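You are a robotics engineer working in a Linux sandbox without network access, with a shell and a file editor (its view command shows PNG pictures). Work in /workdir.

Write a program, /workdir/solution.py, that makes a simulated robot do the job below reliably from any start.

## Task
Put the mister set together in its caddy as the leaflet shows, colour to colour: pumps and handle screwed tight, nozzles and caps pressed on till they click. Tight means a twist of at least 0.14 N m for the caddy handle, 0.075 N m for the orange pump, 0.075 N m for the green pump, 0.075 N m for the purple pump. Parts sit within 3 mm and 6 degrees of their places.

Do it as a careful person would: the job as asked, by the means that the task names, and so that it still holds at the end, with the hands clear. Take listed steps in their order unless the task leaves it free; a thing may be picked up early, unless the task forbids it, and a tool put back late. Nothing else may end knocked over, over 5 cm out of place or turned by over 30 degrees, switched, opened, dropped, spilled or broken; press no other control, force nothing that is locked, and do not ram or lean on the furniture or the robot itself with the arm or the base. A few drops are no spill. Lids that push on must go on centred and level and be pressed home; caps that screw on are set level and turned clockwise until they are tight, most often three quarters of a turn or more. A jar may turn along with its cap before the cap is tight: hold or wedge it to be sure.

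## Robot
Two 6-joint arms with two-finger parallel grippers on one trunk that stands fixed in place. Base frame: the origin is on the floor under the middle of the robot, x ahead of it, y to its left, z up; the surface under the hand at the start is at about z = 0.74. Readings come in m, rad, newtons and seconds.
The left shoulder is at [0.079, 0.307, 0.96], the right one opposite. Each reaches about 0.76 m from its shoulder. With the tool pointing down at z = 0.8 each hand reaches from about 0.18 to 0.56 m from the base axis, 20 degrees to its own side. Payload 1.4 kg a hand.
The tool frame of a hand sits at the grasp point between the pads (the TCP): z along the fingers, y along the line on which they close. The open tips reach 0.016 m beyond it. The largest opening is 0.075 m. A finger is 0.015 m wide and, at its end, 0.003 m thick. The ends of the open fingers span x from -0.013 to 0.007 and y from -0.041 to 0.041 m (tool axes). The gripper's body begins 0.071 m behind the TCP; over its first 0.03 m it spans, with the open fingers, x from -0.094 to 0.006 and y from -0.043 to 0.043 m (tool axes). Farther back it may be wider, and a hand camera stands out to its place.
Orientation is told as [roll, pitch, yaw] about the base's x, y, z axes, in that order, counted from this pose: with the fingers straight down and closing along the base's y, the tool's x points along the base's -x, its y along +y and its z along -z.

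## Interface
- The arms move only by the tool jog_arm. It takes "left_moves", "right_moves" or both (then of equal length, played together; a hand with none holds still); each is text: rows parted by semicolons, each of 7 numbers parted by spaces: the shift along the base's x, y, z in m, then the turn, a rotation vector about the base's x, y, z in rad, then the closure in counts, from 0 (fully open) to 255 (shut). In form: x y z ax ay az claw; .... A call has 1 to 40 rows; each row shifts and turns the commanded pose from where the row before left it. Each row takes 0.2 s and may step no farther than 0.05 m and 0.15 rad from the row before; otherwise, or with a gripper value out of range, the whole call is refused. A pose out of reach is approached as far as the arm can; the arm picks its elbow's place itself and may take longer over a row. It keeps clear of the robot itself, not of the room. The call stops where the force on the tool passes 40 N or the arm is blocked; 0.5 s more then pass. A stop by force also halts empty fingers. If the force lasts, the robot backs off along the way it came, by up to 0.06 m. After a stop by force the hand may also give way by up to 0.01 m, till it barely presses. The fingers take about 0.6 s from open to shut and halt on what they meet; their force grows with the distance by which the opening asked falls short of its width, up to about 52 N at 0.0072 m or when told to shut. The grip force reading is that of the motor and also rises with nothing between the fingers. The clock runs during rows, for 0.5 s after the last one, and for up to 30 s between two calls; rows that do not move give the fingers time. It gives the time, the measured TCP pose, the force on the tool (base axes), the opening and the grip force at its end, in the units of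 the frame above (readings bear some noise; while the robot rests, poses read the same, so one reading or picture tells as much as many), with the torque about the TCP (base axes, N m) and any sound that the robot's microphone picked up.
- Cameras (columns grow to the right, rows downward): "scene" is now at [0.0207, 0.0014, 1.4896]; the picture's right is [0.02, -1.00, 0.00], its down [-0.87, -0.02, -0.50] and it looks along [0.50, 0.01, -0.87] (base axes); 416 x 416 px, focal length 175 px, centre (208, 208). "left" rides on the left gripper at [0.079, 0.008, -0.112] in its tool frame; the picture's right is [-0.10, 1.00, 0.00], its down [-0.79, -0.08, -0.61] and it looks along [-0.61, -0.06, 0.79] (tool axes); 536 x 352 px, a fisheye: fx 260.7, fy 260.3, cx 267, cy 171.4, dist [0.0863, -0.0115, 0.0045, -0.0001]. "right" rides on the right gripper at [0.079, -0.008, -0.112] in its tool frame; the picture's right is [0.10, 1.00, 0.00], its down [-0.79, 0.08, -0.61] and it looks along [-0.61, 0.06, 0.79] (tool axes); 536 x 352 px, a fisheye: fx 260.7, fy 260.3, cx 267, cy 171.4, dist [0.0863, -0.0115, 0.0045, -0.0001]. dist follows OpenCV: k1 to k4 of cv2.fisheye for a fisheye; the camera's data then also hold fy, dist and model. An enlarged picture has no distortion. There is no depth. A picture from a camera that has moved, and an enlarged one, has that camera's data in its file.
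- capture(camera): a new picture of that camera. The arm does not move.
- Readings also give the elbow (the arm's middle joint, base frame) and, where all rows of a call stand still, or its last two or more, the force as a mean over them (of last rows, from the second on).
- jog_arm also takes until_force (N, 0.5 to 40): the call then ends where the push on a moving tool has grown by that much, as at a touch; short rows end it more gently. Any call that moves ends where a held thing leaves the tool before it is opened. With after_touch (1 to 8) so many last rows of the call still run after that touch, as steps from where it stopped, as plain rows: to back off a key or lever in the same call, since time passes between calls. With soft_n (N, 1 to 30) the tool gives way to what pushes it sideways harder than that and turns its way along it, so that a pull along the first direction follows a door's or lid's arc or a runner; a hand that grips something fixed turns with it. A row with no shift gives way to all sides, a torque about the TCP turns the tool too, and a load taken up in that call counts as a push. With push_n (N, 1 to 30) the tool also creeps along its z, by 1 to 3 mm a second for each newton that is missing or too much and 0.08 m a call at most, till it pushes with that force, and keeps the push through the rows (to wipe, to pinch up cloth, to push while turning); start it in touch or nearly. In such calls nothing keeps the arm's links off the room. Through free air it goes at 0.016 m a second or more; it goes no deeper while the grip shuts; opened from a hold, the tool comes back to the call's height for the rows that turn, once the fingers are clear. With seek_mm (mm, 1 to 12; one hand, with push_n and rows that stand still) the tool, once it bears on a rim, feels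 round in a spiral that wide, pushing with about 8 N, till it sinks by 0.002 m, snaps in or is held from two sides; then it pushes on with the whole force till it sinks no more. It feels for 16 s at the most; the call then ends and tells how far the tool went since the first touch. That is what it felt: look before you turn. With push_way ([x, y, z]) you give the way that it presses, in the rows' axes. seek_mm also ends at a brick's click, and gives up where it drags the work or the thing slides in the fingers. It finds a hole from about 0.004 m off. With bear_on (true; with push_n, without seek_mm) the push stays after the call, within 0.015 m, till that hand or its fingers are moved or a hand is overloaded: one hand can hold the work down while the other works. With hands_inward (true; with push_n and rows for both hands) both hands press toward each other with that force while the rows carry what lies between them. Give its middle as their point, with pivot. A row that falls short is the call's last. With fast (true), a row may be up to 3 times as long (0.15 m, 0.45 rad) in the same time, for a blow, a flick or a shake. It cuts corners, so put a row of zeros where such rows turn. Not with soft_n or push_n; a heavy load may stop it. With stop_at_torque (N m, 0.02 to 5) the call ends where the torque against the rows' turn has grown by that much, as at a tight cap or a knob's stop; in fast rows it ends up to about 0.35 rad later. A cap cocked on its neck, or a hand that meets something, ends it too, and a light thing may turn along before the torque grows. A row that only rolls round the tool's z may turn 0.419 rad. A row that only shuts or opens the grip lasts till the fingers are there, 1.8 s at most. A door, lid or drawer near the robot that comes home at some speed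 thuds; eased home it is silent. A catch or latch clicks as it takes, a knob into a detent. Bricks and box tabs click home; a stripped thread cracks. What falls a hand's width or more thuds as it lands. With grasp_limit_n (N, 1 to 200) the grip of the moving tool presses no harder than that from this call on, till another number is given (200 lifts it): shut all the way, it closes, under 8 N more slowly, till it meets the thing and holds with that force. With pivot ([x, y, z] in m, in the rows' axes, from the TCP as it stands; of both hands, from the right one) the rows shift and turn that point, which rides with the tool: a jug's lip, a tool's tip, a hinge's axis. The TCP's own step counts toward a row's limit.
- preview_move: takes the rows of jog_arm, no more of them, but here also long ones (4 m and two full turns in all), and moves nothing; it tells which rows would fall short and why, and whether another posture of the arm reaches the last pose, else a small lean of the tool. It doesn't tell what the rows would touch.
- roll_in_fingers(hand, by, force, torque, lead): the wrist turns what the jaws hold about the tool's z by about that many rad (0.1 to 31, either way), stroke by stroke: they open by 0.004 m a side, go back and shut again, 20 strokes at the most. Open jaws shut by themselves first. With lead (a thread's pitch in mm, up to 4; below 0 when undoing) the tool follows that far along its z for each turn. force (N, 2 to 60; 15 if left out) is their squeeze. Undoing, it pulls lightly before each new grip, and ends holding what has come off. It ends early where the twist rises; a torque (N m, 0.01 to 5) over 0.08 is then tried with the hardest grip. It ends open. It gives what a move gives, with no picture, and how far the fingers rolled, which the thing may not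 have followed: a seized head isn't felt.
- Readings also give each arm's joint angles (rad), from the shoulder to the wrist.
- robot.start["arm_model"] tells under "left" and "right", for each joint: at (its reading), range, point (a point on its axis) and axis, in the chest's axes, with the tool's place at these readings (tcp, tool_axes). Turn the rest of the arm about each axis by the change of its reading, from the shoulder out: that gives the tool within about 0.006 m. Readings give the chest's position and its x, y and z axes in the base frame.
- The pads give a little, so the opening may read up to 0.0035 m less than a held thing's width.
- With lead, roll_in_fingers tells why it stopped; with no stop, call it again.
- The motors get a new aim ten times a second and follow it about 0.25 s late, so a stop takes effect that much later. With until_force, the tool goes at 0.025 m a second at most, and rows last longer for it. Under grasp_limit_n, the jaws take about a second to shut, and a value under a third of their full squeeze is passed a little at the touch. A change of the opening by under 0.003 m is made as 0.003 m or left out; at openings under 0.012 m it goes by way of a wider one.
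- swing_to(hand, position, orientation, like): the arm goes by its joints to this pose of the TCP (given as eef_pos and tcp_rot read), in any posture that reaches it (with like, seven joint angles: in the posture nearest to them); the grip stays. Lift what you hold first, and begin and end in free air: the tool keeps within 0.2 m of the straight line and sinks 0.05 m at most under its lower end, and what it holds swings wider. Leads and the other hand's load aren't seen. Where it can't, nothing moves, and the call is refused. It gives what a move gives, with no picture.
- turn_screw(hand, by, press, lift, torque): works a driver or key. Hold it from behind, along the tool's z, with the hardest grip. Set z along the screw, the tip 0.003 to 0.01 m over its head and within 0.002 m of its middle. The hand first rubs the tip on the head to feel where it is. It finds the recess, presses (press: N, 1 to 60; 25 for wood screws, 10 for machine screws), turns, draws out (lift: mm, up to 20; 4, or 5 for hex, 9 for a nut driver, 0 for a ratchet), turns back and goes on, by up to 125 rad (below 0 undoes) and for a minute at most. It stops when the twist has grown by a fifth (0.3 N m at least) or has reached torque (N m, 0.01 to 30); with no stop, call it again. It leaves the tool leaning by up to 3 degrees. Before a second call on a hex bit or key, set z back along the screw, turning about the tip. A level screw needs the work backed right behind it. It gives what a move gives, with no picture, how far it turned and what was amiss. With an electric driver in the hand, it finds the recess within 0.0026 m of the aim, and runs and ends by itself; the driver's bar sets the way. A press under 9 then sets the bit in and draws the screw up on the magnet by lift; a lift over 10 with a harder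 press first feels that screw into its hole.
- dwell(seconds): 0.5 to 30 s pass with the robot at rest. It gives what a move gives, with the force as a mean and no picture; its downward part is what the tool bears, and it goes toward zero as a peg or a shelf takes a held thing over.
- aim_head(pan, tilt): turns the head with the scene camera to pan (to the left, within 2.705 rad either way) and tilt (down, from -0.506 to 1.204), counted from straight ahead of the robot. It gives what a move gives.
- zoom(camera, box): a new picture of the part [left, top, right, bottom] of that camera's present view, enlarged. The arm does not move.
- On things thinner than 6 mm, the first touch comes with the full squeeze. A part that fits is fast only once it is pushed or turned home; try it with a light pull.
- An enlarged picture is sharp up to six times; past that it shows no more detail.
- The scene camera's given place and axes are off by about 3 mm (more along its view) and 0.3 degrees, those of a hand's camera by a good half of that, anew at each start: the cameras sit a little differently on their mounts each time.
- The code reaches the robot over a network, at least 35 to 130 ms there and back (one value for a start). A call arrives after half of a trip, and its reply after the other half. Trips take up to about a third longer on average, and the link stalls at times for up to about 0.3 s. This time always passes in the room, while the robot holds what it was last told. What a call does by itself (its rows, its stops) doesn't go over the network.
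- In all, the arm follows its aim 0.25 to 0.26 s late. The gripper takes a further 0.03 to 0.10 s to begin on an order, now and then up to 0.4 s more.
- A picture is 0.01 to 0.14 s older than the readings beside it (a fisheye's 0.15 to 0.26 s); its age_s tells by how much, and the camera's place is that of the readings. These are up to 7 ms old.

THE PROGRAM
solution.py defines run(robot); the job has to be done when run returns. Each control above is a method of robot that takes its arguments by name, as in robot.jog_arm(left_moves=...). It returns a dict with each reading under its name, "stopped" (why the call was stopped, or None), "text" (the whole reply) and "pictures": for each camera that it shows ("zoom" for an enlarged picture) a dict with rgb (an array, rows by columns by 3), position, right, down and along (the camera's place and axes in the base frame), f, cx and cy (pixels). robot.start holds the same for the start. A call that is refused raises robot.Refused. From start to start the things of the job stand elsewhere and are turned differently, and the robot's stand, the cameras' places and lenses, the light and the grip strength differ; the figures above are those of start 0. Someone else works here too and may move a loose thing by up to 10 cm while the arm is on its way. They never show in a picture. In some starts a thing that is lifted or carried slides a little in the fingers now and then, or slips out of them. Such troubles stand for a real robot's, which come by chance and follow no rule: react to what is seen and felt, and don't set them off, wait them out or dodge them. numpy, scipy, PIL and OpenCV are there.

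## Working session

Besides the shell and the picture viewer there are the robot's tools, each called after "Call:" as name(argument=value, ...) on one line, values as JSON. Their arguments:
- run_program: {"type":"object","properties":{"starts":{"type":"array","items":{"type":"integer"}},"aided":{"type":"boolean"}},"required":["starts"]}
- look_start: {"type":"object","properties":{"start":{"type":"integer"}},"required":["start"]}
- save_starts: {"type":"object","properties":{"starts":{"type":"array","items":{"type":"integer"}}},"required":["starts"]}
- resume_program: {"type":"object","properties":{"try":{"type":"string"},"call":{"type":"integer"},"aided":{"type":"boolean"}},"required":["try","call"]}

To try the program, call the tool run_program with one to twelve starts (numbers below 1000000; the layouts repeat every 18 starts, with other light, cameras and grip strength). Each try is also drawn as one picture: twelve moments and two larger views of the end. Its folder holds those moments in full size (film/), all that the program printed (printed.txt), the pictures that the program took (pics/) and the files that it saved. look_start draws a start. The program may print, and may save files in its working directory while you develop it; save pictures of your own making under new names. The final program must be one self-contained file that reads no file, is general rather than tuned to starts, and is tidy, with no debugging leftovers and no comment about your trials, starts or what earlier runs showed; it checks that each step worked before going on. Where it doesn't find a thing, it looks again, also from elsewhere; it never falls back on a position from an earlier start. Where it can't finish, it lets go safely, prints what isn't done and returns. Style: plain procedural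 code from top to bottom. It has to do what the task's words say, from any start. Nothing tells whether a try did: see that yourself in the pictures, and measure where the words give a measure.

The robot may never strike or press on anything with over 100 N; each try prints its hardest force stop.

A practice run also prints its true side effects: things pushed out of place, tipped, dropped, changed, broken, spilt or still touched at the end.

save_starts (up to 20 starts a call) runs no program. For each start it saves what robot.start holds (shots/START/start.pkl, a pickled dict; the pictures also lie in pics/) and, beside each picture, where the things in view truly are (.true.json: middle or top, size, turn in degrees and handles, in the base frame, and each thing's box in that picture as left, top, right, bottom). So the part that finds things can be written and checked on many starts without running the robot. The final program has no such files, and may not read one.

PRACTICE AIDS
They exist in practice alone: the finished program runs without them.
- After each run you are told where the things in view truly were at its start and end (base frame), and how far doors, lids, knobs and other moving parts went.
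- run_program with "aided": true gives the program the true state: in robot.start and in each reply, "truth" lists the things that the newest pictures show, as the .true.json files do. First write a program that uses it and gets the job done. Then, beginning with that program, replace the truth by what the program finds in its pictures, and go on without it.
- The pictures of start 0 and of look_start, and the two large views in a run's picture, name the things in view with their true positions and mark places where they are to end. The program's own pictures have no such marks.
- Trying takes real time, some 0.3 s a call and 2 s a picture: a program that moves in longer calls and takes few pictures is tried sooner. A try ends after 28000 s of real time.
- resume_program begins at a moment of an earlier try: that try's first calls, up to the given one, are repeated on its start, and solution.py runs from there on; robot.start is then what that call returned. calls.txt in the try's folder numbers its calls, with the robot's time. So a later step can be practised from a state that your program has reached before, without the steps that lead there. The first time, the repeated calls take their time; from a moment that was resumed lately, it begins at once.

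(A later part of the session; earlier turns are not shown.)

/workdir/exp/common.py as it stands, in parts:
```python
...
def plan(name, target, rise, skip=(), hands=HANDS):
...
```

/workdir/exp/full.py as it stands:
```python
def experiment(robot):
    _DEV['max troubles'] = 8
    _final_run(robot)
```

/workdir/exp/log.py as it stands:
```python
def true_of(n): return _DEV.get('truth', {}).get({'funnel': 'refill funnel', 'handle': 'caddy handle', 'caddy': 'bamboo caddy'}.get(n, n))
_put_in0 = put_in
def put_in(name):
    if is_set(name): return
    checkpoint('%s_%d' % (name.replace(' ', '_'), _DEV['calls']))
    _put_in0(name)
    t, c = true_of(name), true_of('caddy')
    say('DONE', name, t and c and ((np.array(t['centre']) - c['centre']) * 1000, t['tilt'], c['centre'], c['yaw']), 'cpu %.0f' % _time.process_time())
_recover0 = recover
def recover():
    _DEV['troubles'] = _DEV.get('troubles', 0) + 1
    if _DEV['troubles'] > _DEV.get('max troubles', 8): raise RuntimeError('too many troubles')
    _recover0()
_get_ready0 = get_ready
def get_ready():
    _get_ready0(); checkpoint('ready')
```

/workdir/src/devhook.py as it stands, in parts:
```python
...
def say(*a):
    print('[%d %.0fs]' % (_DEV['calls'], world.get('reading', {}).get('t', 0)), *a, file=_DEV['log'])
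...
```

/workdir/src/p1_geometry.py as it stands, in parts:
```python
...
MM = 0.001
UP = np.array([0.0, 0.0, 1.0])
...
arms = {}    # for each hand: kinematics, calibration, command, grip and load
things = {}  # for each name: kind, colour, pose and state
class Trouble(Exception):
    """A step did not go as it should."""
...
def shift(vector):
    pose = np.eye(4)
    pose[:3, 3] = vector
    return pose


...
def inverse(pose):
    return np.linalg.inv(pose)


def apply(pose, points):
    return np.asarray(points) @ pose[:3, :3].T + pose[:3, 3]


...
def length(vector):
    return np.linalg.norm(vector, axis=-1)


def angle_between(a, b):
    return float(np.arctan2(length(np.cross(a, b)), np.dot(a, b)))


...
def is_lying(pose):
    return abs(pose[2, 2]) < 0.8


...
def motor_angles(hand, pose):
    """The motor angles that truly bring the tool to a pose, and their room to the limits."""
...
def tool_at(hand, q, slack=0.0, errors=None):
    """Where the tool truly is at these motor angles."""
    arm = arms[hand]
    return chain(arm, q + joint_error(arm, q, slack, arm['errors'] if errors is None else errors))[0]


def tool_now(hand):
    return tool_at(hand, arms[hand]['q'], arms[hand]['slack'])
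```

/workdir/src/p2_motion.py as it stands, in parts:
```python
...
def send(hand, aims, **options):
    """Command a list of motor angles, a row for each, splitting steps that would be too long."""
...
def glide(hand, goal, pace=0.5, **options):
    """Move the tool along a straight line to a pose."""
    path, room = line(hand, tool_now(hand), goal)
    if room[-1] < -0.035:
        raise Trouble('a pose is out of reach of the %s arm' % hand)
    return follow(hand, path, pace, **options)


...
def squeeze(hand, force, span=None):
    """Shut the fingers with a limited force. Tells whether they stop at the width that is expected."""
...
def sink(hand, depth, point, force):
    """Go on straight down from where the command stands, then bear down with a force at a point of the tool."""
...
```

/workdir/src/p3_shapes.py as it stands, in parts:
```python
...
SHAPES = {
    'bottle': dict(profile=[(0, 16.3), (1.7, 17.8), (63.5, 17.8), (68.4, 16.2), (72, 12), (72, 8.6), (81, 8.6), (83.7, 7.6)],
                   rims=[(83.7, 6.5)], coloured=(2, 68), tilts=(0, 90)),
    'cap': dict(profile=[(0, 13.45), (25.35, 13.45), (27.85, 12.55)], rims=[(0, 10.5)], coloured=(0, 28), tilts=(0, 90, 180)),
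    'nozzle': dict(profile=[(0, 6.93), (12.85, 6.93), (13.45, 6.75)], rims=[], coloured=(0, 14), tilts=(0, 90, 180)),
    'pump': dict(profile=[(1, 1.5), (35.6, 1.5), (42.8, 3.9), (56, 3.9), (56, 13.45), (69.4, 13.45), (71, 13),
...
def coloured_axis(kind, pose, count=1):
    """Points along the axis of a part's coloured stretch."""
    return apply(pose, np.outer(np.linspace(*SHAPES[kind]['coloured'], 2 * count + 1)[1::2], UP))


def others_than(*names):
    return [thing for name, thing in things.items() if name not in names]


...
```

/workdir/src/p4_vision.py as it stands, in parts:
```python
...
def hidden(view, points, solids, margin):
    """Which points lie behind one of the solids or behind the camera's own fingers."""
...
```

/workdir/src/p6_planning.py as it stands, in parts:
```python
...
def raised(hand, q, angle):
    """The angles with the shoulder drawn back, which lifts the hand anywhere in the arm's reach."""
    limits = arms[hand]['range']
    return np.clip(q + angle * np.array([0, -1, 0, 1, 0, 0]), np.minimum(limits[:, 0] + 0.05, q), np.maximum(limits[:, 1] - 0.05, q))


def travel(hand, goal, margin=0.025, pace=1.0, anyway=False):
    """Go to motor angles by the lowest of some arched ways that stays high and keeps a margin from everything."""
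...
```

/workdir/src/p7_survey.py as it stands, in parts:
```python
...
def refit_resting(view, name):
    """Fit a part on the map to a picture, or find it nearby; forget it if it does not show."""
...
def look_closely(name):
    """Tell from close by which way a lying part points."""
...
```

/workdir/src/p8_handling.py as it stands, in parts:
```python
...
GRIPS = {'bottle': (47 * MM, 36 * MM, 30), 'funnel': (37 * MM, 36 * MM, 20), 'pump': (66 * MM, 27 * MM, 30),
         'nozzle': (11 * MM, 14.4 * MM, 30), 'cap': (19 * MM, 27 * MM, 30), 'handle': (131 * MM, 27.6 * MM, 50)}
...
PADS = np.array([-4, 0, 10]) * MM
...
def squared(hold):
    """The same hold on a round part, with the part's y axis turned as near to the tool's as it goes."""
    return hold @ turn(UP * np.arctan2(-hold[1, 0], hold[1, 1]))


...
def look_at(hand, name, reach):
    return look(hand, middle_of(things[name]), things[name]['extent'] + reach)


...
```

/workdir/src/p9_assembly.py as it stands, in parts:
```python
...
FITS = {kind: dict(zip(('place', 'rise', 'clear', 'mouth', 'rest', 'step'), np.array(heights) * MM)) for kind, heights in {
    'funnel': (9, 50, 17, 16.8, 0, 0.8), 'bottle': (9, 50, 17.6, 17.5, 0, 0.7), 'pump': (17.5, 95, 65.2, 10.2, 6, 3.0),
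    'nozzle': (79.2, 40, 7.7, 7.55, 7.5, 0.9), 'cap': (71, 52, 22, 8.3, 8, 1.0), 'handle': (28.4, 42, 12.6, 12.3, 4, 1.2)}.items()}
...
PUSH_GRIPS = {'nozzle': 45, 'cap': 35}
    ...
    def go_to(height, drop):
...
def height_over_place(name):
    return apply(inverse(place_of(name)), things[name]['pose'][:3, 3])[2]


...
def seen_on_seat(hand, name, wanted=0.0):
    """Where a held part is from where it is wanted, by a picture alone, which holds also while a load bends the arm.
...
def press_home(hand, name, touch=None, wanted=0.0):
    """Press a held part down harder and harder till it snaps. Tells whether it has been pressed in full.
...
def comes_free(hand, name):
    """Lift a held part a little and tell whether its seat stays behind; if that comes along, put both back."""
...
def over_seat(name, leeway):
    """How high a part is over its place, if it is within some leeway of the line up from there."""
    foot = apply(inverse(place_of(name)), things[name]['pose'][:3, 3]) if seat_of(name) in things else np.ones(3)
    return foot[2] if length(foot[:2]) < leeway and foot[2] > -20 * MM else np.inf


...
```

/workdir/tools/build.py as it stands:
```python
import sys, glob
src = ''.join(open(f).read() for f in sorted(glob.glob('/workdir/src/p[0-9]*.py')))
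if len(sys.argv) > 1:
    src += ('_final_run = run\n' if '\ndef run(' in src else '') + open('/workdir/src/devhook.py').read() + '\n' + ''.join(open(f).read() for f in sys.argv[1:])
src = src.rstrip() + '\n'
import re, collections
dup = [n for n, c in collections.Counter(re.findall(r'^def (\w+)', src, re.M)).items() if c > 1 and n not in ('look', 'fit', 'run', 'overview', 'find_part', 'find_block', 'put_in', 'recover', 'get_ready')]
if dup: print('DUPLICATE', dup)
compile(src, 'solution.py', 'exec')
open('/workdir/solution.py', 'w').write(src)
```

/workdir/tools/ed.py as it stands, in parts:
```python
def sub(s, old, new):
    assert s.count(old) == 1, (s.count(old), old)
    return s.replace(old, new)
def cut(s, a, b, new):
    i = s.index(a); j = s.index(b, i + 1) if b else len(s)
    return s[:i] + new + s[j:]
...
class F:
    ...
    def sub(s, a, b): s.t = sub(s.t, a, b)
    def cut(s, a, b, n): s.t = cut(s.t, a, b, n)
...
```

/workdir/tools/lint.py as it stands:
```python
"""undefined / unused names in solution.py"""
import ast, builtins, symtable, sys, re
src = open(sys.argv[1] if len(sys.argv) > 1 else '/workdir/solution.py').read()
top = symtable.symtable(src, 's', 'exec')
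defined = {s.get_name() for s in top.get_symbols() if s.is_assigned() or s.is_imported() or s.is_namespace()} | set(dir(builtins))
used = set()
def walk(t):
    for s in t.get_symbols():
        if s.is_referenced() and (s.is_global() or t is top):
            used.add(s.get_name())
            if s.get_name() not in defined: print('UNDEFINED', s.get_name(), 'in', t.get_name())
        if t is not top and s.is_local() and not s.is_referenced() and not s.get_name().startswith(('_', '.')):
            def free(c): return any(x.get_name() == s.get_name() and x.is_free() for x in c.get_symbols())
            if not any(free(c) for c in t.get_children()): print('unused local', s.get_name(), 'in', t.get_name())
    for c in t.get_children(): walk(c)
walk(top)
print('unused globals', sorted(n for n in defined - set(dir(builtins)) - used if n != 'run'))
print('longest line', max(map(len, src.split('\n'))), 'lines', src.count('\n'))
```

```bash
cd /workdir && cp -r src src_bak_043 && cat > tmp/ed1.py <<'EOF'
import sys; sys.path.insert(0,'/workdir/tools')
from ed import F
with F('p9') as f:
    f.sub("""    'funnel': (9, 50, 17, 16.8, 0, 0.8), 'bottle': (9, 50, 17.6, 17.5, 0, 0.7), 'pump': (17.5, 95, 65.2, 10.2, 6, 3.0),
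    'nozzle': (79.2, 40, 7.7, 7.55, 7.5, 0.9), 'cap': (71, 52, 22, 8.3, 8, 1.0), 'handle': (28.4, 42, 12.6, 12.3, 4, 1.2)}.items()}
# Steps ahead of the camera, the way in which a picture tells least, and across.
SEARCH = ((0, 0), (0, 0), (1, 0), (-1, 0), (0, 0), (2, 0), (-2, 0), (0.5, 0.6), (-0.5, -0.6), (3, 0), (-3, 0), (0.5, -0.6), (-0.5, 0.6))
""", """    'funnel': (9, 50, 17, 16.8, 0, 1.2), 'bottle': (9, 50, 17.6, 17.5, 0, 1.2), 'pump': (17.5, 95, 65.2, 10.2, 6, 3.0),
    'nozzle': (79.2, 40, 7.7, 7.55, 7.5, 0.9), 'cap': (71, 52, 22, 8.3, 8, 1.0), 'handle': (28.4, 42, 12.6, 12.3, 4, 1.6)}.items()}
# Steps ahead of the camera, the way in which a picture tells least, and across.
SEARCH = ((0, 0), (-1, 0), (1, 0), (0, 0), (-2, 0), (2, 0), (-0.5, -0.6), (0.5, 0.6), (-0.5, 0.6), (0.5, -0.6), (-3, 0), (3, 0))
""")
    f.sub("enumerate(SEARCH):", "enumerate(SEARCH[:1] * (kind in PUSH_GRIPS) + SEARCH):")
    f.cut("""        if kind in PUSH_GRIPS:
            go_to(heights['mouth'] - 1.5 * MM, 24 * MM)""", """    raise Trouble('the %s does not go in' % name)""",
"""        if kind in PUSH_GRIPS:
            go_to(heights['mouth'] - 1.5 * MM, 24 * MM)
            squeeze(hand, PUSH_GRIPS[kind])
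            sink(hand, 0, arm['hold'][:3, 3], 2)
            height, aside = seen_on_seat(hand, name, wanted)
            centred = kind == 'cap' or length(aside) < 1.1 * MM  # a nozzle that is pressed off centre jams on the stem
            if centred and press_home(hand, name, height if height > heights['mouth'] - 3 * MM else None, wanted):
                return
            if not comes_free(hand, name):
                return
            correction = np.clip(correction - 0.85 * aside, -6 * MM, 6 * MM)
        else:
            go_to(heights['mouth'] - (3 if kind == 'pump' else 6.5) * MM, 27 * MM)
            if kind == 'pump' or height_over_place(name) < heights['mouth'] - 3.5 * MM:
                sink(hand, max(height_over_place(name) - heights['rest'], 0), apply(arm['hold'], lip), 3)
                return
        arm['swing'] = LOOSE_SWING
""")
    f.cut("""    for force in range(3, 28, 3):""", """        say('   press', force""", """    for force in range(3, 28, 3):
        try:
            send(hand, np.linspace(arm['aim'], aim + force * load, 4)[1:])
        except Stopped:
            break
""")
    f.cut("""    for wiggle in (0, 5 * MM):""", """    glide(hand, tool, 0.3, learn=False)
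    press_home""", """    glide(hand, shift(UP * 12 * MM) @ tool, 0.3, learn=False)
    if seen_on_seat(hand, name)[0] > height + 3 * MM:
        return True
""")
with F('p8') as f:
    f.sub("""STAND_OFF = 50 * MM
""", """STAND_OFF = 50 * MM
# By how much (rad) a part may have swung in the fingers: if it was taken standing and has met nothing since, and else.
FIRM_SWING, LOOSE_SWING = 0.006, 0.025
""")
    f.sub("""def shows_in(hand, kind, hold, width):
    \"\"\"Whether the hand's camera sees enough of a part in a hold to measure it.\"\"\"
""", """def sight_angle(hand, hold):
    \"\"\"How far from end on, in degrees, the hand's camera sees a held part.\"\"\"
    angle = np.degrees(angle_between(arms[hand]['mount'][:3, 3] - hold[:3, 3], hold[:3, 2]))
    return min(angle, 180 - angle)


def shows_in(hand, kind, hold, width):
    \"\"\"Whether the hand's camera sees enough of a part in a hold to measure it.\"\"\"
    if SHAPES[kind]['height'] > 50 * MM and sight_angle(hand, hold) < 15:
        return False
""")
    f.sub("""    if things[name].get('aside') or abs(apply(inverse(hold), PADS)[2] - GRIPS[kind][0]) > 20 * MM or abs(hold[1, 2]) > 0.12:
        return np.inf, None
""", """    askew = abs(apply(inverse(hold), PADS)[2] - GRIPS[kind][0]) > 20 * MM or abs(hold[1, 2]) > 0.12
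    if things[name].get('aside') or askew or sight_angle(hand, hold) < 17:
        return np.inf, None
""")
    f.sub("    return cost.min(), poses[np.argmin(cost)]\n", "    return cost.min() + (max(35 - sight_angle(hand, hold), 0) / 5) ** 2, poses[np.argmin(cost)]\n")
    f.sub("[0.7 * MM, 1 * MM, 1.5 * MM, roll, 0.025, roll]", "[0.7 * MM, 1 * MM, 1.5 * MM, roll, arm['swing'], roll]")
    f.sub("""                pose, share = wide, wide_share
""", """                pose, share, arm['swing'] = wide, wide_share, LOOSE_SWING
""")
    f.sub("""    arms[hand].update(load=name, hold=squared(shift([0, -off_centre, 0]) @ hold), span=plan['span'], lost=False, snapped=False)
""", """    standing = thing['state'] == 'loose' and thing['kind'] != 'funnel' and not is_lying(thing['pose'])
    arms[hand].update(load=name, hold=squared(shift([0, -off_centre, 0]) @ hold), span=plan['span'], lost=False, snapped=False,
                      swing=FIRM_SWING if standing else LOOSE_SWING)
""")
    f.sub("""    else:
        refit_resting(look_at(hand, name, 25 * MM), name)
    tool = moved_to""", """    else:
        refit_resting(look_at(hand, name, 25 * MM), name)
    tool = moved_to""")
with F('p7') as f:
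    f.sub("""    \"\"\"Fit a part on the map to a picture, or find it nearby; forget it if it does not show.\"\"\"
    thing = things[name]
""", """    \"\"\"Fit a part on the map to a picture that can show it, or find it nearby; forget it if it does not show.\"\"\"
    thing = things[name]
    if hidden(view, coloured_axis(thing['kind'], thing['pose'], 5), others_than(name), 2 * MM).mean() > 0.7 and thing.get('seen closely'):
        return
""")
with F('p6') as f:
    f.cut("def raised(hand, q, angle):", "def travel(", '''def raised(hand, q):
    """Motor angles above some others, with how much higher they are: straight up, or with the shoulder drawn back."""
    limits, heights = arms[hand]['range'], np.array([0.05, 0.1])
    straight, room = motor_angles(hand, np.array([shift(UP * height) @ tool_at(hand, q) for height in heights]))
    options = [(height, above) for height, above, spare in zip(heights, straight, room) if spare > 0.03 and np.abs(above - q).max() < 0.7]
    low, high = np.minimum(limits[:, 0] + 0.05, q), np.maximum(limits[:, 1] - 0.05, q)
    return options + [(0.4 * angle, np.clip(q + angle * np.array([0, -1, 0, 1, 0, 0]), low, high))
                      for angle in (0, 0.08, 0.18, 0.3, 0.45, 0.65)]


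''')
    f.sub("""    for lifts in sorted(itertools.product((0, 0.08, 0.18, 0.3, 0.45, 0.65), repeat=2), key=sum):
        corners = [start, raised(hand, start, lifts[0]), raised(hand, goal, lifts[1]), goal]
""", """    for first, last in sorted(itertools.product(raised(hand, start), raised(hand, goal)), key=lambda pair: pair[0][0] + pair[1][0]):
        corners = [start, first[1], last[1], goal]
""")
EOF
python3 tmp/ed1.py && cat tools/ed.py && grep -n "raised(" src/*.py && sed -n '/^def enter/,/^def height_over_place/p;/^def press_home/,/^def count_as_set/p' src/p9_assembly.py && grep -n "arms\[hand\] = \|'snapped'" src/p1*.py src/p5*.py
```

```text
def sub(s, old, new):
    assert s.count(old) == 1, (s.count(old), old)
    return s.replace(old, new)
def cut(s, a, b, new):
    i = s.index(a); j = s.index(b, i + 1) if b else len(s)
    return s[:i] + new + s[j:]
import glob
class F:
    def __init__(s, n): s.p = glob.glob('/workdir/src/%s*.py' % n)[0]
    def __enter__(s): s.t = open(s.p).read(); return s
    def sub(s, a, b): s.t = sub(s.t, a, b)
    def cut(s, a, b, n): s.t = cut(s.t, a, b, n)
    def __exit__(s, e, *a):
        if e is None: open(s.p, 'w').write(s.t)
src/p6_planning.py:66:def raised(hand, q):
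src/p6_planning.py:82:    for first, last in sorted(itertools.product(raised(hand, start), raised(hand, goal)), key=lambda pair: pair[0][0] + pair[1][0]):
def enter(hand, name, spin):
    """Bring a held part down on its seat. Plunges that end in the air show by how much the aim must be trimmed."""
    arm, kind, lip = arms[hand], things[name]['kind'], lip_of(name)
    heights = FITS[kind]
    lead = lead_down(hand, shift(UP * heights['mouth']) @ spin @ inverse(arm['hold']))
    trim = np.zeros(3)

    def go_to(height, drop):
        goal = shift(offset) @ moved_to(spin, place_of(name)) @ shift(UP * height)
        plunge(hand, shift(trim) @ goal @ inverse(arm['hold']), max(drop, height_over_place(name) - height), lead)
        miss = apply(things[name]['pose'], lip) - apply(goal, lip)
        say('   plunge to %.1f' % (height * 1000), 'miss', miss * 1000, 'trim', trim * 1000)
        if max(length(miss), length(trim)) > 14 * MM:
            raise Trouble('the %s is held up on its way down' % name)
        return miss

    ahead, correction = level(heading(spin[:3, 3] - camera_now(hand)[:3, 3])), np.zeros(3)
    for attempt, (out, across) in enumerate(SEARCH[:1] * (kind in PUSH_GRIPS) + SEARCH):
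        wanted = (out * ahead + across * np.cross(UP, ahead)) * heights['step']
        offset = wanted + correction
        say('  attempt', name, attempt, 'correction %.1f %.1f' % (correction @ ahead * 1000, np.cross(ahead, correction)[2] * 1000))
        if attempt == 0:
            trim = trim - go_to(heights['clear'] + 13 * MM, 18 * MM)
        trim = trim - go_to(heights['clear'] + 6 * MM, 18 * MM) * (0.8 if attempt == 0 else 0.3)
        check_both(hand, name, 4 * MM)
        if kind == 'pump' and any(go_to(heights['clear'] - depth, 18 * MM)[2] > 4 * MM for depth in (8 * MM, 24 * MM)):
            continue
        for count in range(5):
            miss = go_to(heights['mouth'] + 4.5 * MM, 18 * MM)
            trim = trim - 0.5 * miss
            if length(miss[:2]) < (0.45 + 0.1 * count) * MM and abs(miss[2]) < 2 * MM:
                break
        if kind in PUSH_GRIPS:
            go_to(heights['mouth'] - 1.5 * MM, 24 * MM)
            squeeze(hand, PUSH_GRIPS[kind])
            sink(hand, 0, arm['hold'][:3, 3], 2)
            height, aside = seen_on_seat(hand, name, wanted)
            centred = kind == 'cap' or length(aside) < 1.1 * MM  # a nozzle that is pressed off centre jams on the stem
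            if centred and press_home(hand, name, height if height > heights['mouth'] - 3 * MM else None, wanted):
                return
            if not comes_free(hand, name):
                return
            correction = np.clip(correction - 0.85 * aside, -6 * MM, 6 * MM)
        else:
            go_to(heights['mouth'] - (3 if kind == 'pump' else 6.5) * MM, 27 * MM)
            if kind == 'pump' or height_over_place(name) < heights['mouth'] - 3.5 * MM:
                sink(hand, max(height_over_place(name) - heights['rest'], 0), apply(arm['hold'], lip), 3)
                return
        arm['swing'] = LOOSE_SWING
    raise Trouble('the %s does not go in' % name)


def height_over_place(name):
def press_home(hand, name, touch=None, wanted=0.0):
    """Press a held part down harder and harder till it snaps. Tells whether it has been pressed in full.

    Given the height at which the part touched, stop early if it does not give way from there.
    """
    arm = arms[hand]
    aim, load, caught = arm['aim'], bearing(hand, arm['q'], arm['hold'][:3, 3], 1.0), True
    for force in range(3, 28, 3):
        try:
            send(hand, np.linspace(arm['aim'], aim + force * load, 4)[1:])
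        except Stopped:
            break
        say('   press', force, world['reading'][hand + '_ft_force'], 'height %.1f' % (height_over_place(name) * 1000))
        if force == 9 and touch is not None and not arm['snapped']:
            caught = seen_on_seat(hand, name, wanted)[0] < touch - 0.7 * MM
        if arm['snapped'] or not caught:
            break
    send(hand, np.linspace(arm['aim'], aim, force // 4 + 2)[1:])
    things[name]['presses'] = things[name].get('presses', 0) + caught
    return caught or arm['snapped']


def comes_free(hand, name):
    """Lift a held part a little and tell whether its seat stays behind; if that comes along, put both back."""
    tool, height = tool_now(hand), min(seen_on_seat(hand, name)[0], FITS[things[name]['kind']]['mouth'] + 2 * MM)
    glide(hand, shift(UP * 12 * MM) @ tool, 0.3, learn=False)
    if seen_on_seat(hand, name)[0] > height + 3 * MM:
        return True
    glide(hand, tool, 0.3, learn=False)
    press_home(hand, name)
    return False


def count_as_set(name):
src/p5_calibration.py:22:        arms[hand] = build_arm(start, hand)
```

```bash
cd /workdir && cat > tmp/ed2.py <<'EOF'
import sys; sys.path.insert(0,'/workdir/tools')
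from ed import F
with F('p7') as f:
    f.sub("""    \"\"\"Fit a part on the map to a picture that can show it, or find it nearby; forget it if it does not show.\"\"\"
    thing = things[name]
    if hidden(view, coloured_axis(thing['kind'], thing['pose'], 5), others_than(name), 2 * MM).mean() > 0.7 and thing.get('seen closely'):
        return
""", """    \"\"\"Fit a part on the map to a picture, or find it nearby; forget it if it does not show though it should.

    Tells whether the part is in the picture's sight.
    \"\"\"
    thing = things[name]
    if hidden(view, coloured_axis(thing['kind'], thing['pose'], 5), others_than(name), 2 * MM).mean() > 0.7:
        return False
""")
    f.sub("""        raise Trouble('the %s is not where it was' % name)
    thing['pose'] = pose
""", """        raise Trouble('the %s is not where it was' % name)
    thing['pose'] = pose
    return True
""")
with F('p8') as f:
    f.sub("""    else:
        refit_resting(look_at(hand, name, 25 * MM), name)
    tool = moved_to""", """    elif not refit_resting(look_at(hand, name, 25 * MM), name) and not thing.get('seen closely'):
        return look_closely(name)
    tool = moved_to""")
    f.sub("""    things[arm['load']]['state'], arm['load'] = state, None
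""", """    things[arm['load']]['state'], arm['load'], arm['touch'] = state, None, None
""")
    f.sub("""span=plan['span'], lost=False, snapped=False,
                      swing=FIRM_SWING if standing else LOOSE_SWING)""", """span=plan['span'], lost=False, snapped=False,
                      swing=FIRM_SWING if standing else LOOSE_SWING, touch=tool_now(hand) if thing['state'] == 'started' else None)""")
with F('p9') as f:
    f.sub("""            height, aside = seen_on_seat(hand, name, wanted)
""", """            arm['touch'] = tool_now(hand)
            height, aside = seen_on_seat(hand, name, wanted)
""")
    f.sub("""    if seen_on_seat(hand, name)[0] > height + 3 * MM:
        return True
""", """    if seen_on_seat(hand, name)[0] > height + 3 * MM:
        arms[hand]['touch'] = None
        return True
""")
    f.sub("""    elif name and things[name]['kind'] in PUSH_GRIPS and over_seat(name, 12 * MM) < FITS[things[name]['kind']]['mouth'] + MM:
        let_go""", """    elif name and arm['touch'] is not None:
        glide(hand, arm['touch'], 0.3, learn=False)
        let_go""")
EOF
python3 tmp/ed2.py && python3 tools/build.py exp/log.py exp/full.py && python3 tools/lint.py | grep -v "unused local"; OMP_NUM_THREADS=1 python3 tools/smoke.py; cat tools/smoke.py
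```

```text
unused globals ['restore']
longest line 224 lines 2377
first call jog_arm
"""run the built file up to its first robot call"""
import pickle, os, glob
os.makedirs('/tmp/smoke', exist_ok=True); os.chdir('/tmp/smoke')
g = {}; exec(compile(open('/workdir/solution.py').read(), 'solution.py', 'exec'), g)
class Robot:
    class Refused(Exception): pass
    start = pickle.load(open('/workdir/shots/0/start.pkl', 'rb'))
    def __getattr__(s, n):
        def call(**k): print('first call', n); raise SystemExit
        return call
g['run'](Robot())
```

Call:
run_program(starts=[80,85,86,87,78,82,89,88], aided=true)

```text
start 80: the program ran to its end; ended at 2052 s after 1127 calls; force stops 0; side effects: none; picture: runs/044_start80/film.png
truly, at the start (base frame, m): bamboo caddy middle [0.525, 0.025, 0.76], turned -90.0 degrees; orange bottle middle [0.492, 0.398, 0.782], turned -18.0 degrees; green bottle middle [0.497, 0.251, 0.782], turned 122.0 degrees; purple bottle middle [0.385, 0.134, 0.782], turned 77.0 degrees; refill funnel middle [0.645, -0.251, 0.813], turned -172.0 degrees; caddy handle middle [0.431, 0.342, 0.812], turned -158.0 degrees; orange pump middle [0.442, -0.11, 0.753], turned -124.0 degrees; orange nozzle middle [0.402, -0.004, 0.747], turned -23.0 degrees; orange cap middle [0.368, 0.25, 0.754], turned -169.0 degrees; green pump middle [0.648, -0.014, 0.753], turned -147.0 degrees; green nozzle middle [0.406, -0.124, 0.747], turned 127.0 degrees; green cap middle [0.456, 0.174, 0.754], turned 70.0 degrees; purple pump middle [0.577, -0.133, 0.753], turned 77.0 degrees; purple nozzle middle [0.366, 0.021, 0.747], turned -107.0 degrees; purple cap middle [0.377, 0.321, 0.754], turned -8.0 degrees; soap box middle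 [0.465, 0.535, 0.748], turned -84.0 degrees
truly, at the end (base frame, m): bamboo caddy middle [0.498, 0.014, 0.76], turned -90.0 degrees; orange bottle middle [0.458, 0.053, 0.791], turned 106.0 degrees; green bottle middle [0.536, 0.054, 0.791], turned 109.0 degrees; purple bottle middle [0.537, -0.024, 0.791], turned 61.0 degrees; refill funnel middle [0.459, -0.024, 0.77], turned -138.0 degrees; caddy handle middle [0.498, 0.014, 0.841], turned 166.0 degrees; orange pump middle [0.458, 0.053, 0.81], turned 65.0 degrees; orange nozzle middle [0.458, 0.053, 0.852], turned 19.0 degrees; orange cap middle [0.458, 0.053, 0.852], turned 168.0 degrees; green pump middle [0.536, 0.054, 0.81], turned 141.0 degrees; green nozzle middle [0.536, 0.054, 0.853], turned 160.0 degrees; green cap middle [0.536, 0.054, 0.852], turned 75.0 degrees; purple pump middle [0.537, -0.024, 0.81], turned -156.0 degrees; purple nozzle middle [0.537, -0.024, 0.853], turned -123.0 degrees; purple cap middle [0.537, -0.024, 0.852], turned -55.0 degrees; pink mailer right front ear middle [0.369, 0.735, 0.741], turned to -0.0 degrees (shut 90.0, open 0.0)
truly, parts that move: pink mailer right front ear turns from 90 (shut) to 0 (open) degrees: -0 at the start, -0 to -0 on the way, -0 at the end
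Trouble: the caddy has moved
The mister set is together.

start 85: the program ran to its end; ended at 1947 s after 1080 calls; force stops 0; side effects: none; picture: runs/044_start85/film.png
truly, at the start (base frame, m): bamboo caddy middle [0.421, 0.117, 0.76], turned -164.0 degrees; orange bottle middle [0.454, 0.347, 0.782], turned -114.0 degrees; green bottle middle [0.531, 0.493, 0.782], turned -153.0 degrees; purple bottle middle [0.433, 0.456, 0.782], turned 15.0 degrees; refill funnel middle [0.543, -0.146, 0.813], turned 166.0 degrees; caddy handle middle [0.354, 0.487, 0.812], turned 162.0 degrees; orange pump middle [0.603, -0.214, 0.753], turned 173.0 degrees; orange nozzle middle [0.414, -0.232, 0.747], turned 110.0 degrees; orange cap middle [0.357, 0.248, 0.754], turned 165.0 degrees; green pump middle [0.383, -0.205, 0.753], turned 143.0 degrees; green cap middle [0.376, 0.337, 0.754], turned 10.0 degrees; purple pump middle [0.441, -0.157, 0.752], turned -154.0 degrees; purple nozzle middle [0.448, -0.075, 0.747], turned 82.0 degrees; purple cap middle [0.534, 0.295, 0.754], turned 44.0 degrees; soap box middle [0.415, 0.635, 0.748], turned -84.0 degrees; long blue tile middle [0.471, -0.642, 0.744], turned -94.0 degrees
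truly, at the end (base frame, m): bamboo caddy middle [0.421, 0.117, 0.76], turned -164.0 degrees; orange bottle middle [0.448, 0.166, 0.791], turned -134.0 degrees; green bottle middle [0.47, 0.09, 0.791], turned -46.0 degrees; purple bottle middle [0.393, 0.07, 0.791], turned 135.0 degrees; refill funnel middle [0.373, 0.145, 0.77], turned -159.0 degrees; caddy handle middle [0.299, 0.248, 0.751], turned 116.0 degrees; orange pump middle [0.448, 0.166, 0.81], turned -146.0 degrees; orange nozzle middle [0.448, 0.166, 0.852], turned 154.0 degrees; orange cap middle [0.448, 0.166, 0.852], turned 157.0 degrees; green pump middle [0.47, 0.09, 0.81], turned 156.0 degrees; green cap middle [0.47, 0.09, 0.852], turned -35.0 degrees; purple pump middle [0.393, 0.07, 0.81], turned 106.0 degrees; purple nozzle middle [0.393, 0.07, 0.852], turned 93.0 degrees; purple cap middle [0.393, 0.07, 0.852], turned 7.0 degrees; soap box middle [0.415, 0.635, 0.748], turned -84.0 degrees; hand cream box middle [0.515, 0.625, 0.748], turned -84.0 degrees
Trouble: the orange pump is not in the hand as it should be
Trouble: the purple pump is not down on its bottle
Trouble: the handle is not on its seat
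oloured_axis(kind, at_rest(kind, np.zeros(3), 0, tilt))[0, 2]):
                ~~~~~^^^^^^^^^^^^^^^^^^^^^^^^^^^^^^^^^^^^^^^^^^^^^^^^^^^^^^^^^^^^^^^^^^^^^^^^^^^^
  File "solution.py", line 1116, in blobs
    strength = cv2.GaussianBlur(mask, (0, 0), 0.3 * size) - cv2.GaussianBlur(mask, (0, 0), 0.8 * size)
               ~~~~~~~~~~~~~~~~^^^^^^^^^^^^^^^^^^^^^^^^^^
cv2.error: OpenCV(4.12.0) /io/opencv/modules/imgproc/src/smooth.dispatch.cpp:293: error: (-215:Assertion failed) ksize.width > 0 && ksize.width % 2 == 1 && ksize.height > 0 && ksize.height % 2 == 1 in function 'createGaussianKernels'

start 86: the program ran to its end; ended at 367 s after 225 calls; force stops 0; side effects: pump purple is still touched; picture: runs/044_start86/film.png
truly, at the start (base frame, m): bamboo caddy middle [0.47, 0.062, 0.76], turned -8.0 degrees; orange bottle middle [0.507, 0.195, 0.782], turned 8.0 degrees; green bottle middle [0.607, 0.23, 0.782], turned -35.0 degrees; purple bottle middle [0.453, 0.295, 0.782], turned -145.0 degrees; refill funnel middle [0.494, -0.305, 0.813], turned 176.0 degrees; caddy handle middle [0.535, 0.284, 0.812], turned 147.0 degrees; orange pump middle [0.341, -0.349, 0.753], turned 86.0 degrees; orange nozzle middle [0.608, -0.405, 0.747], turned -70.0 degrees; orange cap middle [0.295, 0.184, 0.754], turned -178.0 degrees; green pump middle [0.397, -0.218, 0.753], turned -72.0 degrees; green nozzle middle [0.286, -0.04, 0.747], turned 75.0 degrees; green cap middle [0.343, 0.091, 0.754], turned 108.0 degrees; purple pump middle [0.538, -0.173, 0.753], turned -122.0 degrees; purple nozzle middle [0.402, -0.442, 0.747], turned 94.0 degrees; purple cap middle [0.553, 0.342, 0.754], turned -136.0 degrees; soap box middle [0.415, 0.485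, 0.748], turned -84.0 degrees
truly, at the end (base frame, m): bamboo caddy middle [0.47, 0.062, 0.76], turned -8.0 degrees; orange bottle middle [0.427, 0.028, 0.791], turned -20.0 degrees; green bottle middle [0.436, 0.106, 0.791], turned -84.0 degrees; purple bottle middle [0.514, 0.095, 0.791], turned -171.0 degrees; refill funnel middle [0.503, 0.019, 0.77], turned -146.0 degrees; caddy handle middle [0.535, 0.284, 0.812], turned 147.0 degrees; orange pump middle [0.341, -0.349, 0.753], turned 86.0 degrees; orange nozzle middle [0.608, -0.405, 0.747], turned -70.0 degrees; orange cap middle [0.295, 0.184, 0.754], turned -178.0 degrees; green pump middle [0.397, -0.218, 0.753], turned -72.0 degrees; green nozzle middle [0.286, -0.04, 0.747], turned 75.0 degrees; green cap middle [0.343, 0.091, 0.754], turned 108.0 degrees; purple pump middle [0.536, -0.175, 0.789], turned 23.0 degrees; purple nozzle middle [0.402, -0.442, 0.747], turned 94.0 degrees; purple cap middle [0.553, 0.342, 0.754], turned -136.0 degrees; pump holder middle [0.493, -0.279, 0.775], turned -95.0 degrees
truly, parts that move: pink mailer right front ear turns from 90 (shut) to 0 (open) degrees: -0 at the start, -0 to -0 on the way, -0 at the end
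tep(*arguments)
    ~~~~^^^^^^^^^^^^
  File "solution.py", line 2364, in put_in
    _put_in0(name)
    ~~~~~~~~^^^^^^
  File "solution.py", line 2197, in put_in
    pose, on_seat = plan_put(hand, name)
                    ~~~~~~~~^^^^^^^^^^^^
  File "solution.py", line 1594, in plan_put
    way = way_on(hand, name, arms[hand]['hold'], (toppling_places(hand, name), 0.0))
  File "solution.py", line 1565, in way_on
    way = min(way, (strain[k] + stops[1][k], poses[k], False), key=lambda option: option[0])
                                ~~~~~~~~^^^
TypeError: 'float' object is not subscriptable

start 87: the program ran to its end; ended at 1844 s after 1087 calls; force stops 0; side effects: none; picture: runs/044_start87/film.png
truly, at the start (base frame, m): bamboo caddy middle [0.543, -0.009, 0.76], turned 15.0 degrees; orange bottle middle [0.341, 0.37, 0.782], turned -180.0 degrees; green bottle middle [0.621, 0.269, 0.782], turned -129.0 degrees; purple bottle middle [0.343, 0.266, 0.782], turned 3.0 degrees; refill funnel middle [0.482, -0.311, 0.813], turned 174.0 degrees; caddy handle middle [0.426, 0.344, 0.812], turned 177.0 degrees; orange pump middle [0.527, -0.36, 0.753], turned -137.0 degrees; orange nozzle middle [0.638, -0.179, 0.747], turned -40.0 degrees; orange cap middle [0.289, -0.071, 0.754], turned -70.0 degrees; green pump middle [0.333, -0.171, 0.753], turned 27.0 degrees; green nozzle middle [0.312, -0.132, 0.747], turned 4.0 degrees; green cap middle [0.339, -0.051, 0.754], turned -155.0 degrees; purple pump middle [0.562, -0.153, 0.753], turned 30.0 degrees; purple nozzle middle [0.329, -0.364, 0.747], turned -33.0 degrees; purple cap middle [0.415, 0.061, 0.754], turned 56.0 degrees; soap box middle [0.415, 0.485, 0.748], turned -84.0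 degrees
truly, at the end (base frame, m): bamboo caddy middle [0.544, -0.008, 0.76], turned 16.0 degrees; orange bottle middle [0.516, -0.057, 0.791], turned 95.0 degrees; green bottle middle [0.496, 0.018, 0.791], turned -145.0 degrees; purple bottle middle [0.57, 0.04, 0.791], turned 148.0 degrees; refill funnel middle [0.592, -0.034, 0.77], turned -152.0 degrees; caddy handle middle [0.544, -0.008, 0.841], turned 122.0 degrees; orange pump middle [0.516, -0.057, 0.81], turned 162.0 degrees; orange nozzle middle [0.516, -0.057, 0.853], turned 24.0 degrees; orange cap middle [0.516, -0.057, 0.852], turned -96.0 degrees; green pump middle [0.496, 0.018, 0.81], turned 152.0 degrees; green nozzle middle [0.496, 0.018, 0.852], turned 32.0 degrees; green cap middle [0.496, 0.018, 0.852], turned -138.0 degrees; purple pump middle [0.57, 0.04, 0.81], turned -172.0 degrees; purple cap middle [0.57, 0.04, 0.852], turned 66.0 degrees; pink mailer right front ear middle [0.319, 0.685, 0.741], turned to -0.0 degrees (shut 90.0, open 0.0); pink mailer right inner wall middle [0.405, 0.606, 0.741], turned to 0.0 degrees (shut 90.0, open 0.0)
truly, parts that move: pink mailer right front ear turns from 90 (shut) to 0 (open) degrees: -0 at the start, -0 to -0 on the way, -0 at the end; pink mailer right inner wall turns from 90 (shut) to 0 (open) degrees: 0 at the start, 0 to 0 on the way, 0 at the end
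The mister set is together.

start 78: the program ran to its end; ended at 1782 s after 1045 calls; force stops 0; side effects: none; picture: runs/044_start78/film.png
truly, at the start (base frame, m): bamboo caddy middle [0.497, -0.07, 0.76], turned -87.0 degrees; orange bottle middle [0.638, 0.021, 0.782], turned -166.0 degrees; green bottle middle [0.535, 0.078, 0.782], turned 159.0 degrees; purple bottle middle [0.65, 0.264, 0.782], turned -139.0 degrees; refill funnel middle [0.603, -0.309, 0.813], turned 176.0 degrees; caddy handle middle [0.561, 0.307, 0.812], turned 169.0 degrees; orange pump middle [0.451, -0.255, 0.753], turned 67.0 degrees; orange nozzle middle [0.38, -0.33, 0.747], turned 32.0 degrees; orange cap middle [0.358, 0.2, 0.754], turned 65.0 degrees; green pump middle [0.484, -0.407, 0.753], turned 20.0 degrees; green nozzle middle [0.37, -0.075, 0.747], turned -168.0 degrees; green cap middle [0.377, 0.131, 0.754], turned -118.0 degrees; purple pump middle [0.401, -0.203, 0.753], turned -47.0 degrees; purple nozzle middle [0.465, -0.437, 0.747], turned -18.0 degrees; purple cap middle [0.377, 0.072, 0.754], turned -50.0 degrees; soap box middle [0.465, 0.435, 0.748], turned -84.0 degrees
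truly, at the end (base frame, m): bamboo caddy middle [0.497, -0.07, 0.76], turned -85.0 degrees; orange bottle middle [0.455, -0.034, 0.791], turned -173.0 degrees; green bottle middle [0.532, -0.028, 0.791], turned -80.0 degrees; purple bottle middle [0.54, -0.105, 0.791], turned 152.0 degrees; refill funnel middle [0.462, -0.111, 0.77], turned -157.0 degrees; caddy handle middle [0.497, -0.07, 0.841], turned 114.0 degrees; orange pump middle [0.455, -0.034, 0.81], turned -122.0 degrees; orange nozzle middle [0.455, -0.034, 0.852], turned 66.0 degrees; orange cap middle [0.455, -0.034, 0.852], turned 45.0 degrees; green pump middle [0.532, -0.028, 0.81], turned -45.0 degrees; green nozzle middle [0.532, -0.028, 0.852], turned -175.0 degrees; green cap middle [0.532, -0.028, 0.852], turned -126.0 degrees; purple pump middle [0.54, -0.105, 0.81], turned -166.0 degrees; purple cap middle [0.54, -0.105, 0.852], turned -75.0 degrees; pink mailer right front ear middle [0.369, 0.635, 0.741], turned to -0.0 degrees (shut 90.0, open 0.0)
truly, parts that move: pink mailer right front ear turns from 90 (shut) to 0 (open) degrees: -0 at the start, -0 to -0 on the way, -0 at the end
The mister set is together.

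start 82: the program ran to its end; ended at 1886 s after 1106 calls; force stops 0; side effects: none; picture: runs/044_start82/film.png
truly, at the start (base frame, m): bamboo caddy middle [0.365, 0.088, 0.76], turned -10.0 degrees; orange bottle middle [0.363, 0.342, 0.782], turned 91.0 degrees; green bottle middle [0.617, 0.442, 0.782], turned 103.0 degrees; purple bottle middle [0.471, 0.243, 0.782], turned 89.0 degrees; refill funnel middle [0.54, -0.201, 0.813], turned -164.0 degrees; caddy handle middle [0.445, 0.435, 0.812], turned -143.0 degrees; orange pump middle [0.585, 0.154, 0.753], turned -46.0 degrees; orange nozzle middle [0.366, -0.101, 0.747], turned 45.0 degrees; orange cap middle [0.375, 0.229, 0.754], turned -110.0 degrees; green pump middle [0.609, -0.166, 0.753], turned -94.0 degrees; green nozzle middle [0.417, -0.212, 0.747], turned -128.0 degrees; green cap middle [0.584, 0.079, 0.754], turned 42.0 degrees; purple pump middle [0.576, -0.084, 0.752], turned 38.0 degrees; purple nozzle middle [0.289, -0.281, 0.747], turned 38.0 degrees; purple cap middle [0.57, 0.287, 0.754], turned 40.0 degrees; long blue tile middle [0.471, -0.692, 0.744], turned -94.0 degrees
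truly, at the end (base frame, m): bamboo caddy middle [0.365, 0.088, 0.76], turned -10.0 degrees; orange bottle middle [0.319, 0.057, 0.791], turned -160.0 degrees; green bottle middle [0.333, 0.134, 0.791], turned 58.0 degrees; purple bottle middle [0.41, 0.12, 0.791], turned -139.0 degrees; refill funnel middle [0.396, 0.043, 0.77], turned -140.0 degrees; caddy handle middle [0.365, 0.088, 0.841], turned 159.0 degrees; orange pump middle [0.319, 0.057, 0.81], turned 52.0 degrees; orange nozzle middle [0.319, 0.057, 0.852], turned 63.0 degrees; orange cap middle [0.319, 0.057, 0.852], turned -140.0 degrees; green pump middle [0.333, 0.134, 0.81], turned -132.0 degrees; green nozzle middle [0.333, 0.134, 0.852], turned -85.0 degrees; green cap middle [0.333, 0.134, 0.852], turned 43.0 degrees; purple pump middle [0.41, 0.12, 0.81], turned 27.0 degrees; purple nozzle middle [0.41, 0.12, 0.853], turned 90.0 degrees; purple cap middle [0.41, 0.12, 0.852], turned 18.0 degrees; soap box middle [0.415, 0.585, 0.748], turned -84.0 degrees
The mister set is together.

start 89: the program ran to its end; ended at 1273 s after 703 calls; force stops 0; side effects: none; picture: runs/044_start89/film.png
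truly, at the start (base frame, m): bamboo caddy middle [0.34, 0.116, 0.76], turned -165.0 degrees; orange bottle middle [0.679, 0.471, 0.782], turned 142.0 degrees; green bottle middle [0.328, 0.515, 0.782], turned 76.0 degrees; purple bottle middle [0.51, 0.39, 0.782], turned 3.0 degrees; refill funnel middle [0.522, -0.079, 0.813], turned 172.0 degrees; caddy handle middle [0.388, 0.422, 0.812], turned 168.0 degrees; orange pump middle [0.436, 0.035, 0.753], turned 153.0 degrees; orange nozzle middle [0.379, -0.017, 0.747], turned 43.0 degrees; orange cap middle [0.542, 0.153, 0.754], turned -152.0 degrees; green cap middle [0.471, 0.248, 0.754], turned -45.0 degrees; purple pump middle [0.444, -0.167, 0.753], turned -123.0 degrees; purple nozzle middle [0.486, 0.186, 0.747], turned 1.0 degrees; purple cap middle [0.518, 0.528, 0.754], turned 62.0 degrees; pump holder middle [0.525, -0.053, 0.775], turned -98.0 degrees
truly, at the end (base frame, m): bamboo caddy middle [0.34, 0.116, 0.76], turned -165.0 degrees; orange bottle middle [0.367, 0.163, 0.791], turned 119.0 degrees; green bottle middle [0.387, 0.089, 0.791], turned 8.0 degrees; purple bottle middle [0.312, 0.069, 0.791], turned 109.0 degrees; refill funnel middle [0.292, 0.143, 0.77], turned -155.0 degrees; caddy handle middle [0.388, 0.422, 0.812], turned 168.0 degrees; orange pump middle [0.125, 0.156, 0.058], turned -69.0 degrees; orange nozzle middle [0.379, -0.017, 0.747], turned 43.0 degrees; orange cap middle [0.542, 0.153, 0.754], turned -152.0 degrees; green pump middle [0.387, 0.089, 0.81], turned 79.0 degrees; green cap middle [0.471, 0.248, 0.754], turned -45.0 degrees; purple pump middle [0.312, 0.069, 0.81], turned 90.0 degrees; purple nozzle middle [0.486, 0.186, 0.747], turned 1.0 degrees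; purple cap middle [0.349, 0.288, 0.754], turned 50.0 degrees
truly, parts that move: pink mailer right inner wall turns from 90 (shut) to 0 (open) degrees: 0 at the start, 0 to 0 on the way, 0 at the end
Trouble: the left arm stopped: stopped in row 6 (left hand): the held thing left the tool; the commanded pose is now the measured one
Trouble: the left arm stopped: stopped in row 6 (left hand): the held thing left the tool; the commanded pose is now the measured one
Trouble: the green pump is not where it was
Trouble: neither hand can get the orange pump to its place
Trouble: neither hand can get the orange pump to its place
Trouble: neither hand can get the orange pump to its place
Trouble: neither hand can get the orange pump to its place
Trouble: neither hand can get the orange pump to its place
Trouble: neither hand can get the orange pump to its place
in assemble
    if not went_well(put_in, name) and isinstance(world['trouble'], Cramped) and tries[name] > 1:
           ~~~~~~~~~^^^^^^^^^^^^^^
  File "solution.py", line 2253, in went_well
    if not attempt(recover):
           ~~~~~~~^^^^^^^^^
  File "solution.py", line 2241, in attempt
    step(*arguments)
    ~~~~^^^^^^^^^^^^
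  File "solution.py", line 2370, in recover
    if _DEV['troubles'] > _DEV.get('max troubles', 8): raise RuntimeError('too many troubles')
                                                       ^^^^^^^^^^^^^^^^^^^^^^^^^^^^^^^^^^^^^^^
RuntimeError: too many troubles

start 88: the program ran to its end; ended at 1564 s after 920 calls; force stops 0; side effects: none; picture: runs/044_start88/film.png
truly, at the start (base frame, m): bamboo caddy middle [0.532, 0.126, 0.76], turned -94.0 degrees; orange bottle middle [0.54, -0.051, 0.782], turned 113.0 degrees; green bottle middle [0.669, 0.017, 0.782], turned 75.0 degrees; purple bottle middle [0.439, 0.409, 0.782], turned -44.0 degrees; refill funnel middle [0.62, -0.305, 0.813], turned -176.0 degrees; caddy handle middle [0.656, 0.382, 0.812], turned 143.0 degrees; orange pump middle [0.499, -0.386, 0.753], turned 116.0 degrees; orange nozzle middle [0.504, -0.137, 0.747], turned 66.0 degrees; orange cap middle [0.651, 0.076, 0.754], turned -56.0 degrees; green pump middle [0.435, -0.249, 0.753], turned 176.0 degrees; green nozzle middle [0.413, -0.162, 0.747], turned -172.0 degrees; green cap middle [0.402, 0.091, 0.754], turned -144.0 degrees; purple pump middle [0.507, -0.226, 0.753], turned -19.0 degrees; purple nozzle middle [0.454, -0.128, 0.747], turned 50.0 degrees; purple cap middle [0.451, -0.074, 0.754], turned -169.0 degrees; soap box middle [0.515, 0.485, 0.748], turned -84.0 degrees
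truly, at the end (base frame, m): bamboo caddy middle [0.533, 0.127, 0.76], turned -94.0 degrees; orange bottle middle [0.498, 0.17, 0.791], turned -85.0 degrees; green bottle middle [0.575, 0.164, 0.791], turned 67.0 degrees; purple bottle middle [0.569, 0.085, 0.791], turned -55.0 degrees; refill funnel middle [0.491, 0.091, 0.77], turned -136.0 degrees; caddy handle middle [0.656, 0.382, 0.812], turned 143.0 degrees; orange pump middle [0.498, 0.17, 0.81], turned 38.0 degrees; orange nozzle middle [0.498, 0.17, 0.852], turned 92.0 degrees; orange cap middle [0.464, -0.264, 0.753], turned -162.0 degrees; green pump middle [0.575, 0.164, 0.81], turned -78.0 degrees; green nozzle middle [0.575, 0.164, 0.852], turned -140.0 degrees; green cap middle [0.402, 0.091, 0.754], turned -144.0 degrees; purple pump middle [0.569, 0.085, 0.81], turned -111.0 degrees; purple nozzle middle [0.681, 0.165, 0.747], turned 153.0 degrees; purple cap middle [0.451, -0.074, 0.754], turned -169.0 degrees
Trouble: the purple nozzle is not on its seat
Trouble: neither hand can get the purple nozzle to its place
Trouble: neither hand can get the purple nozzle to its place
Trouble: neither hand can get the purple nozzle to its place
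Trouble: neither hand can get the purple nozzle to its place
Trouble: neither hand can get the purple nozzle to its place
Trouble: neither hand can get the purple nozzle to its place
Not done: purple nozzle, orange cap, green cap, purple cap, handle
```

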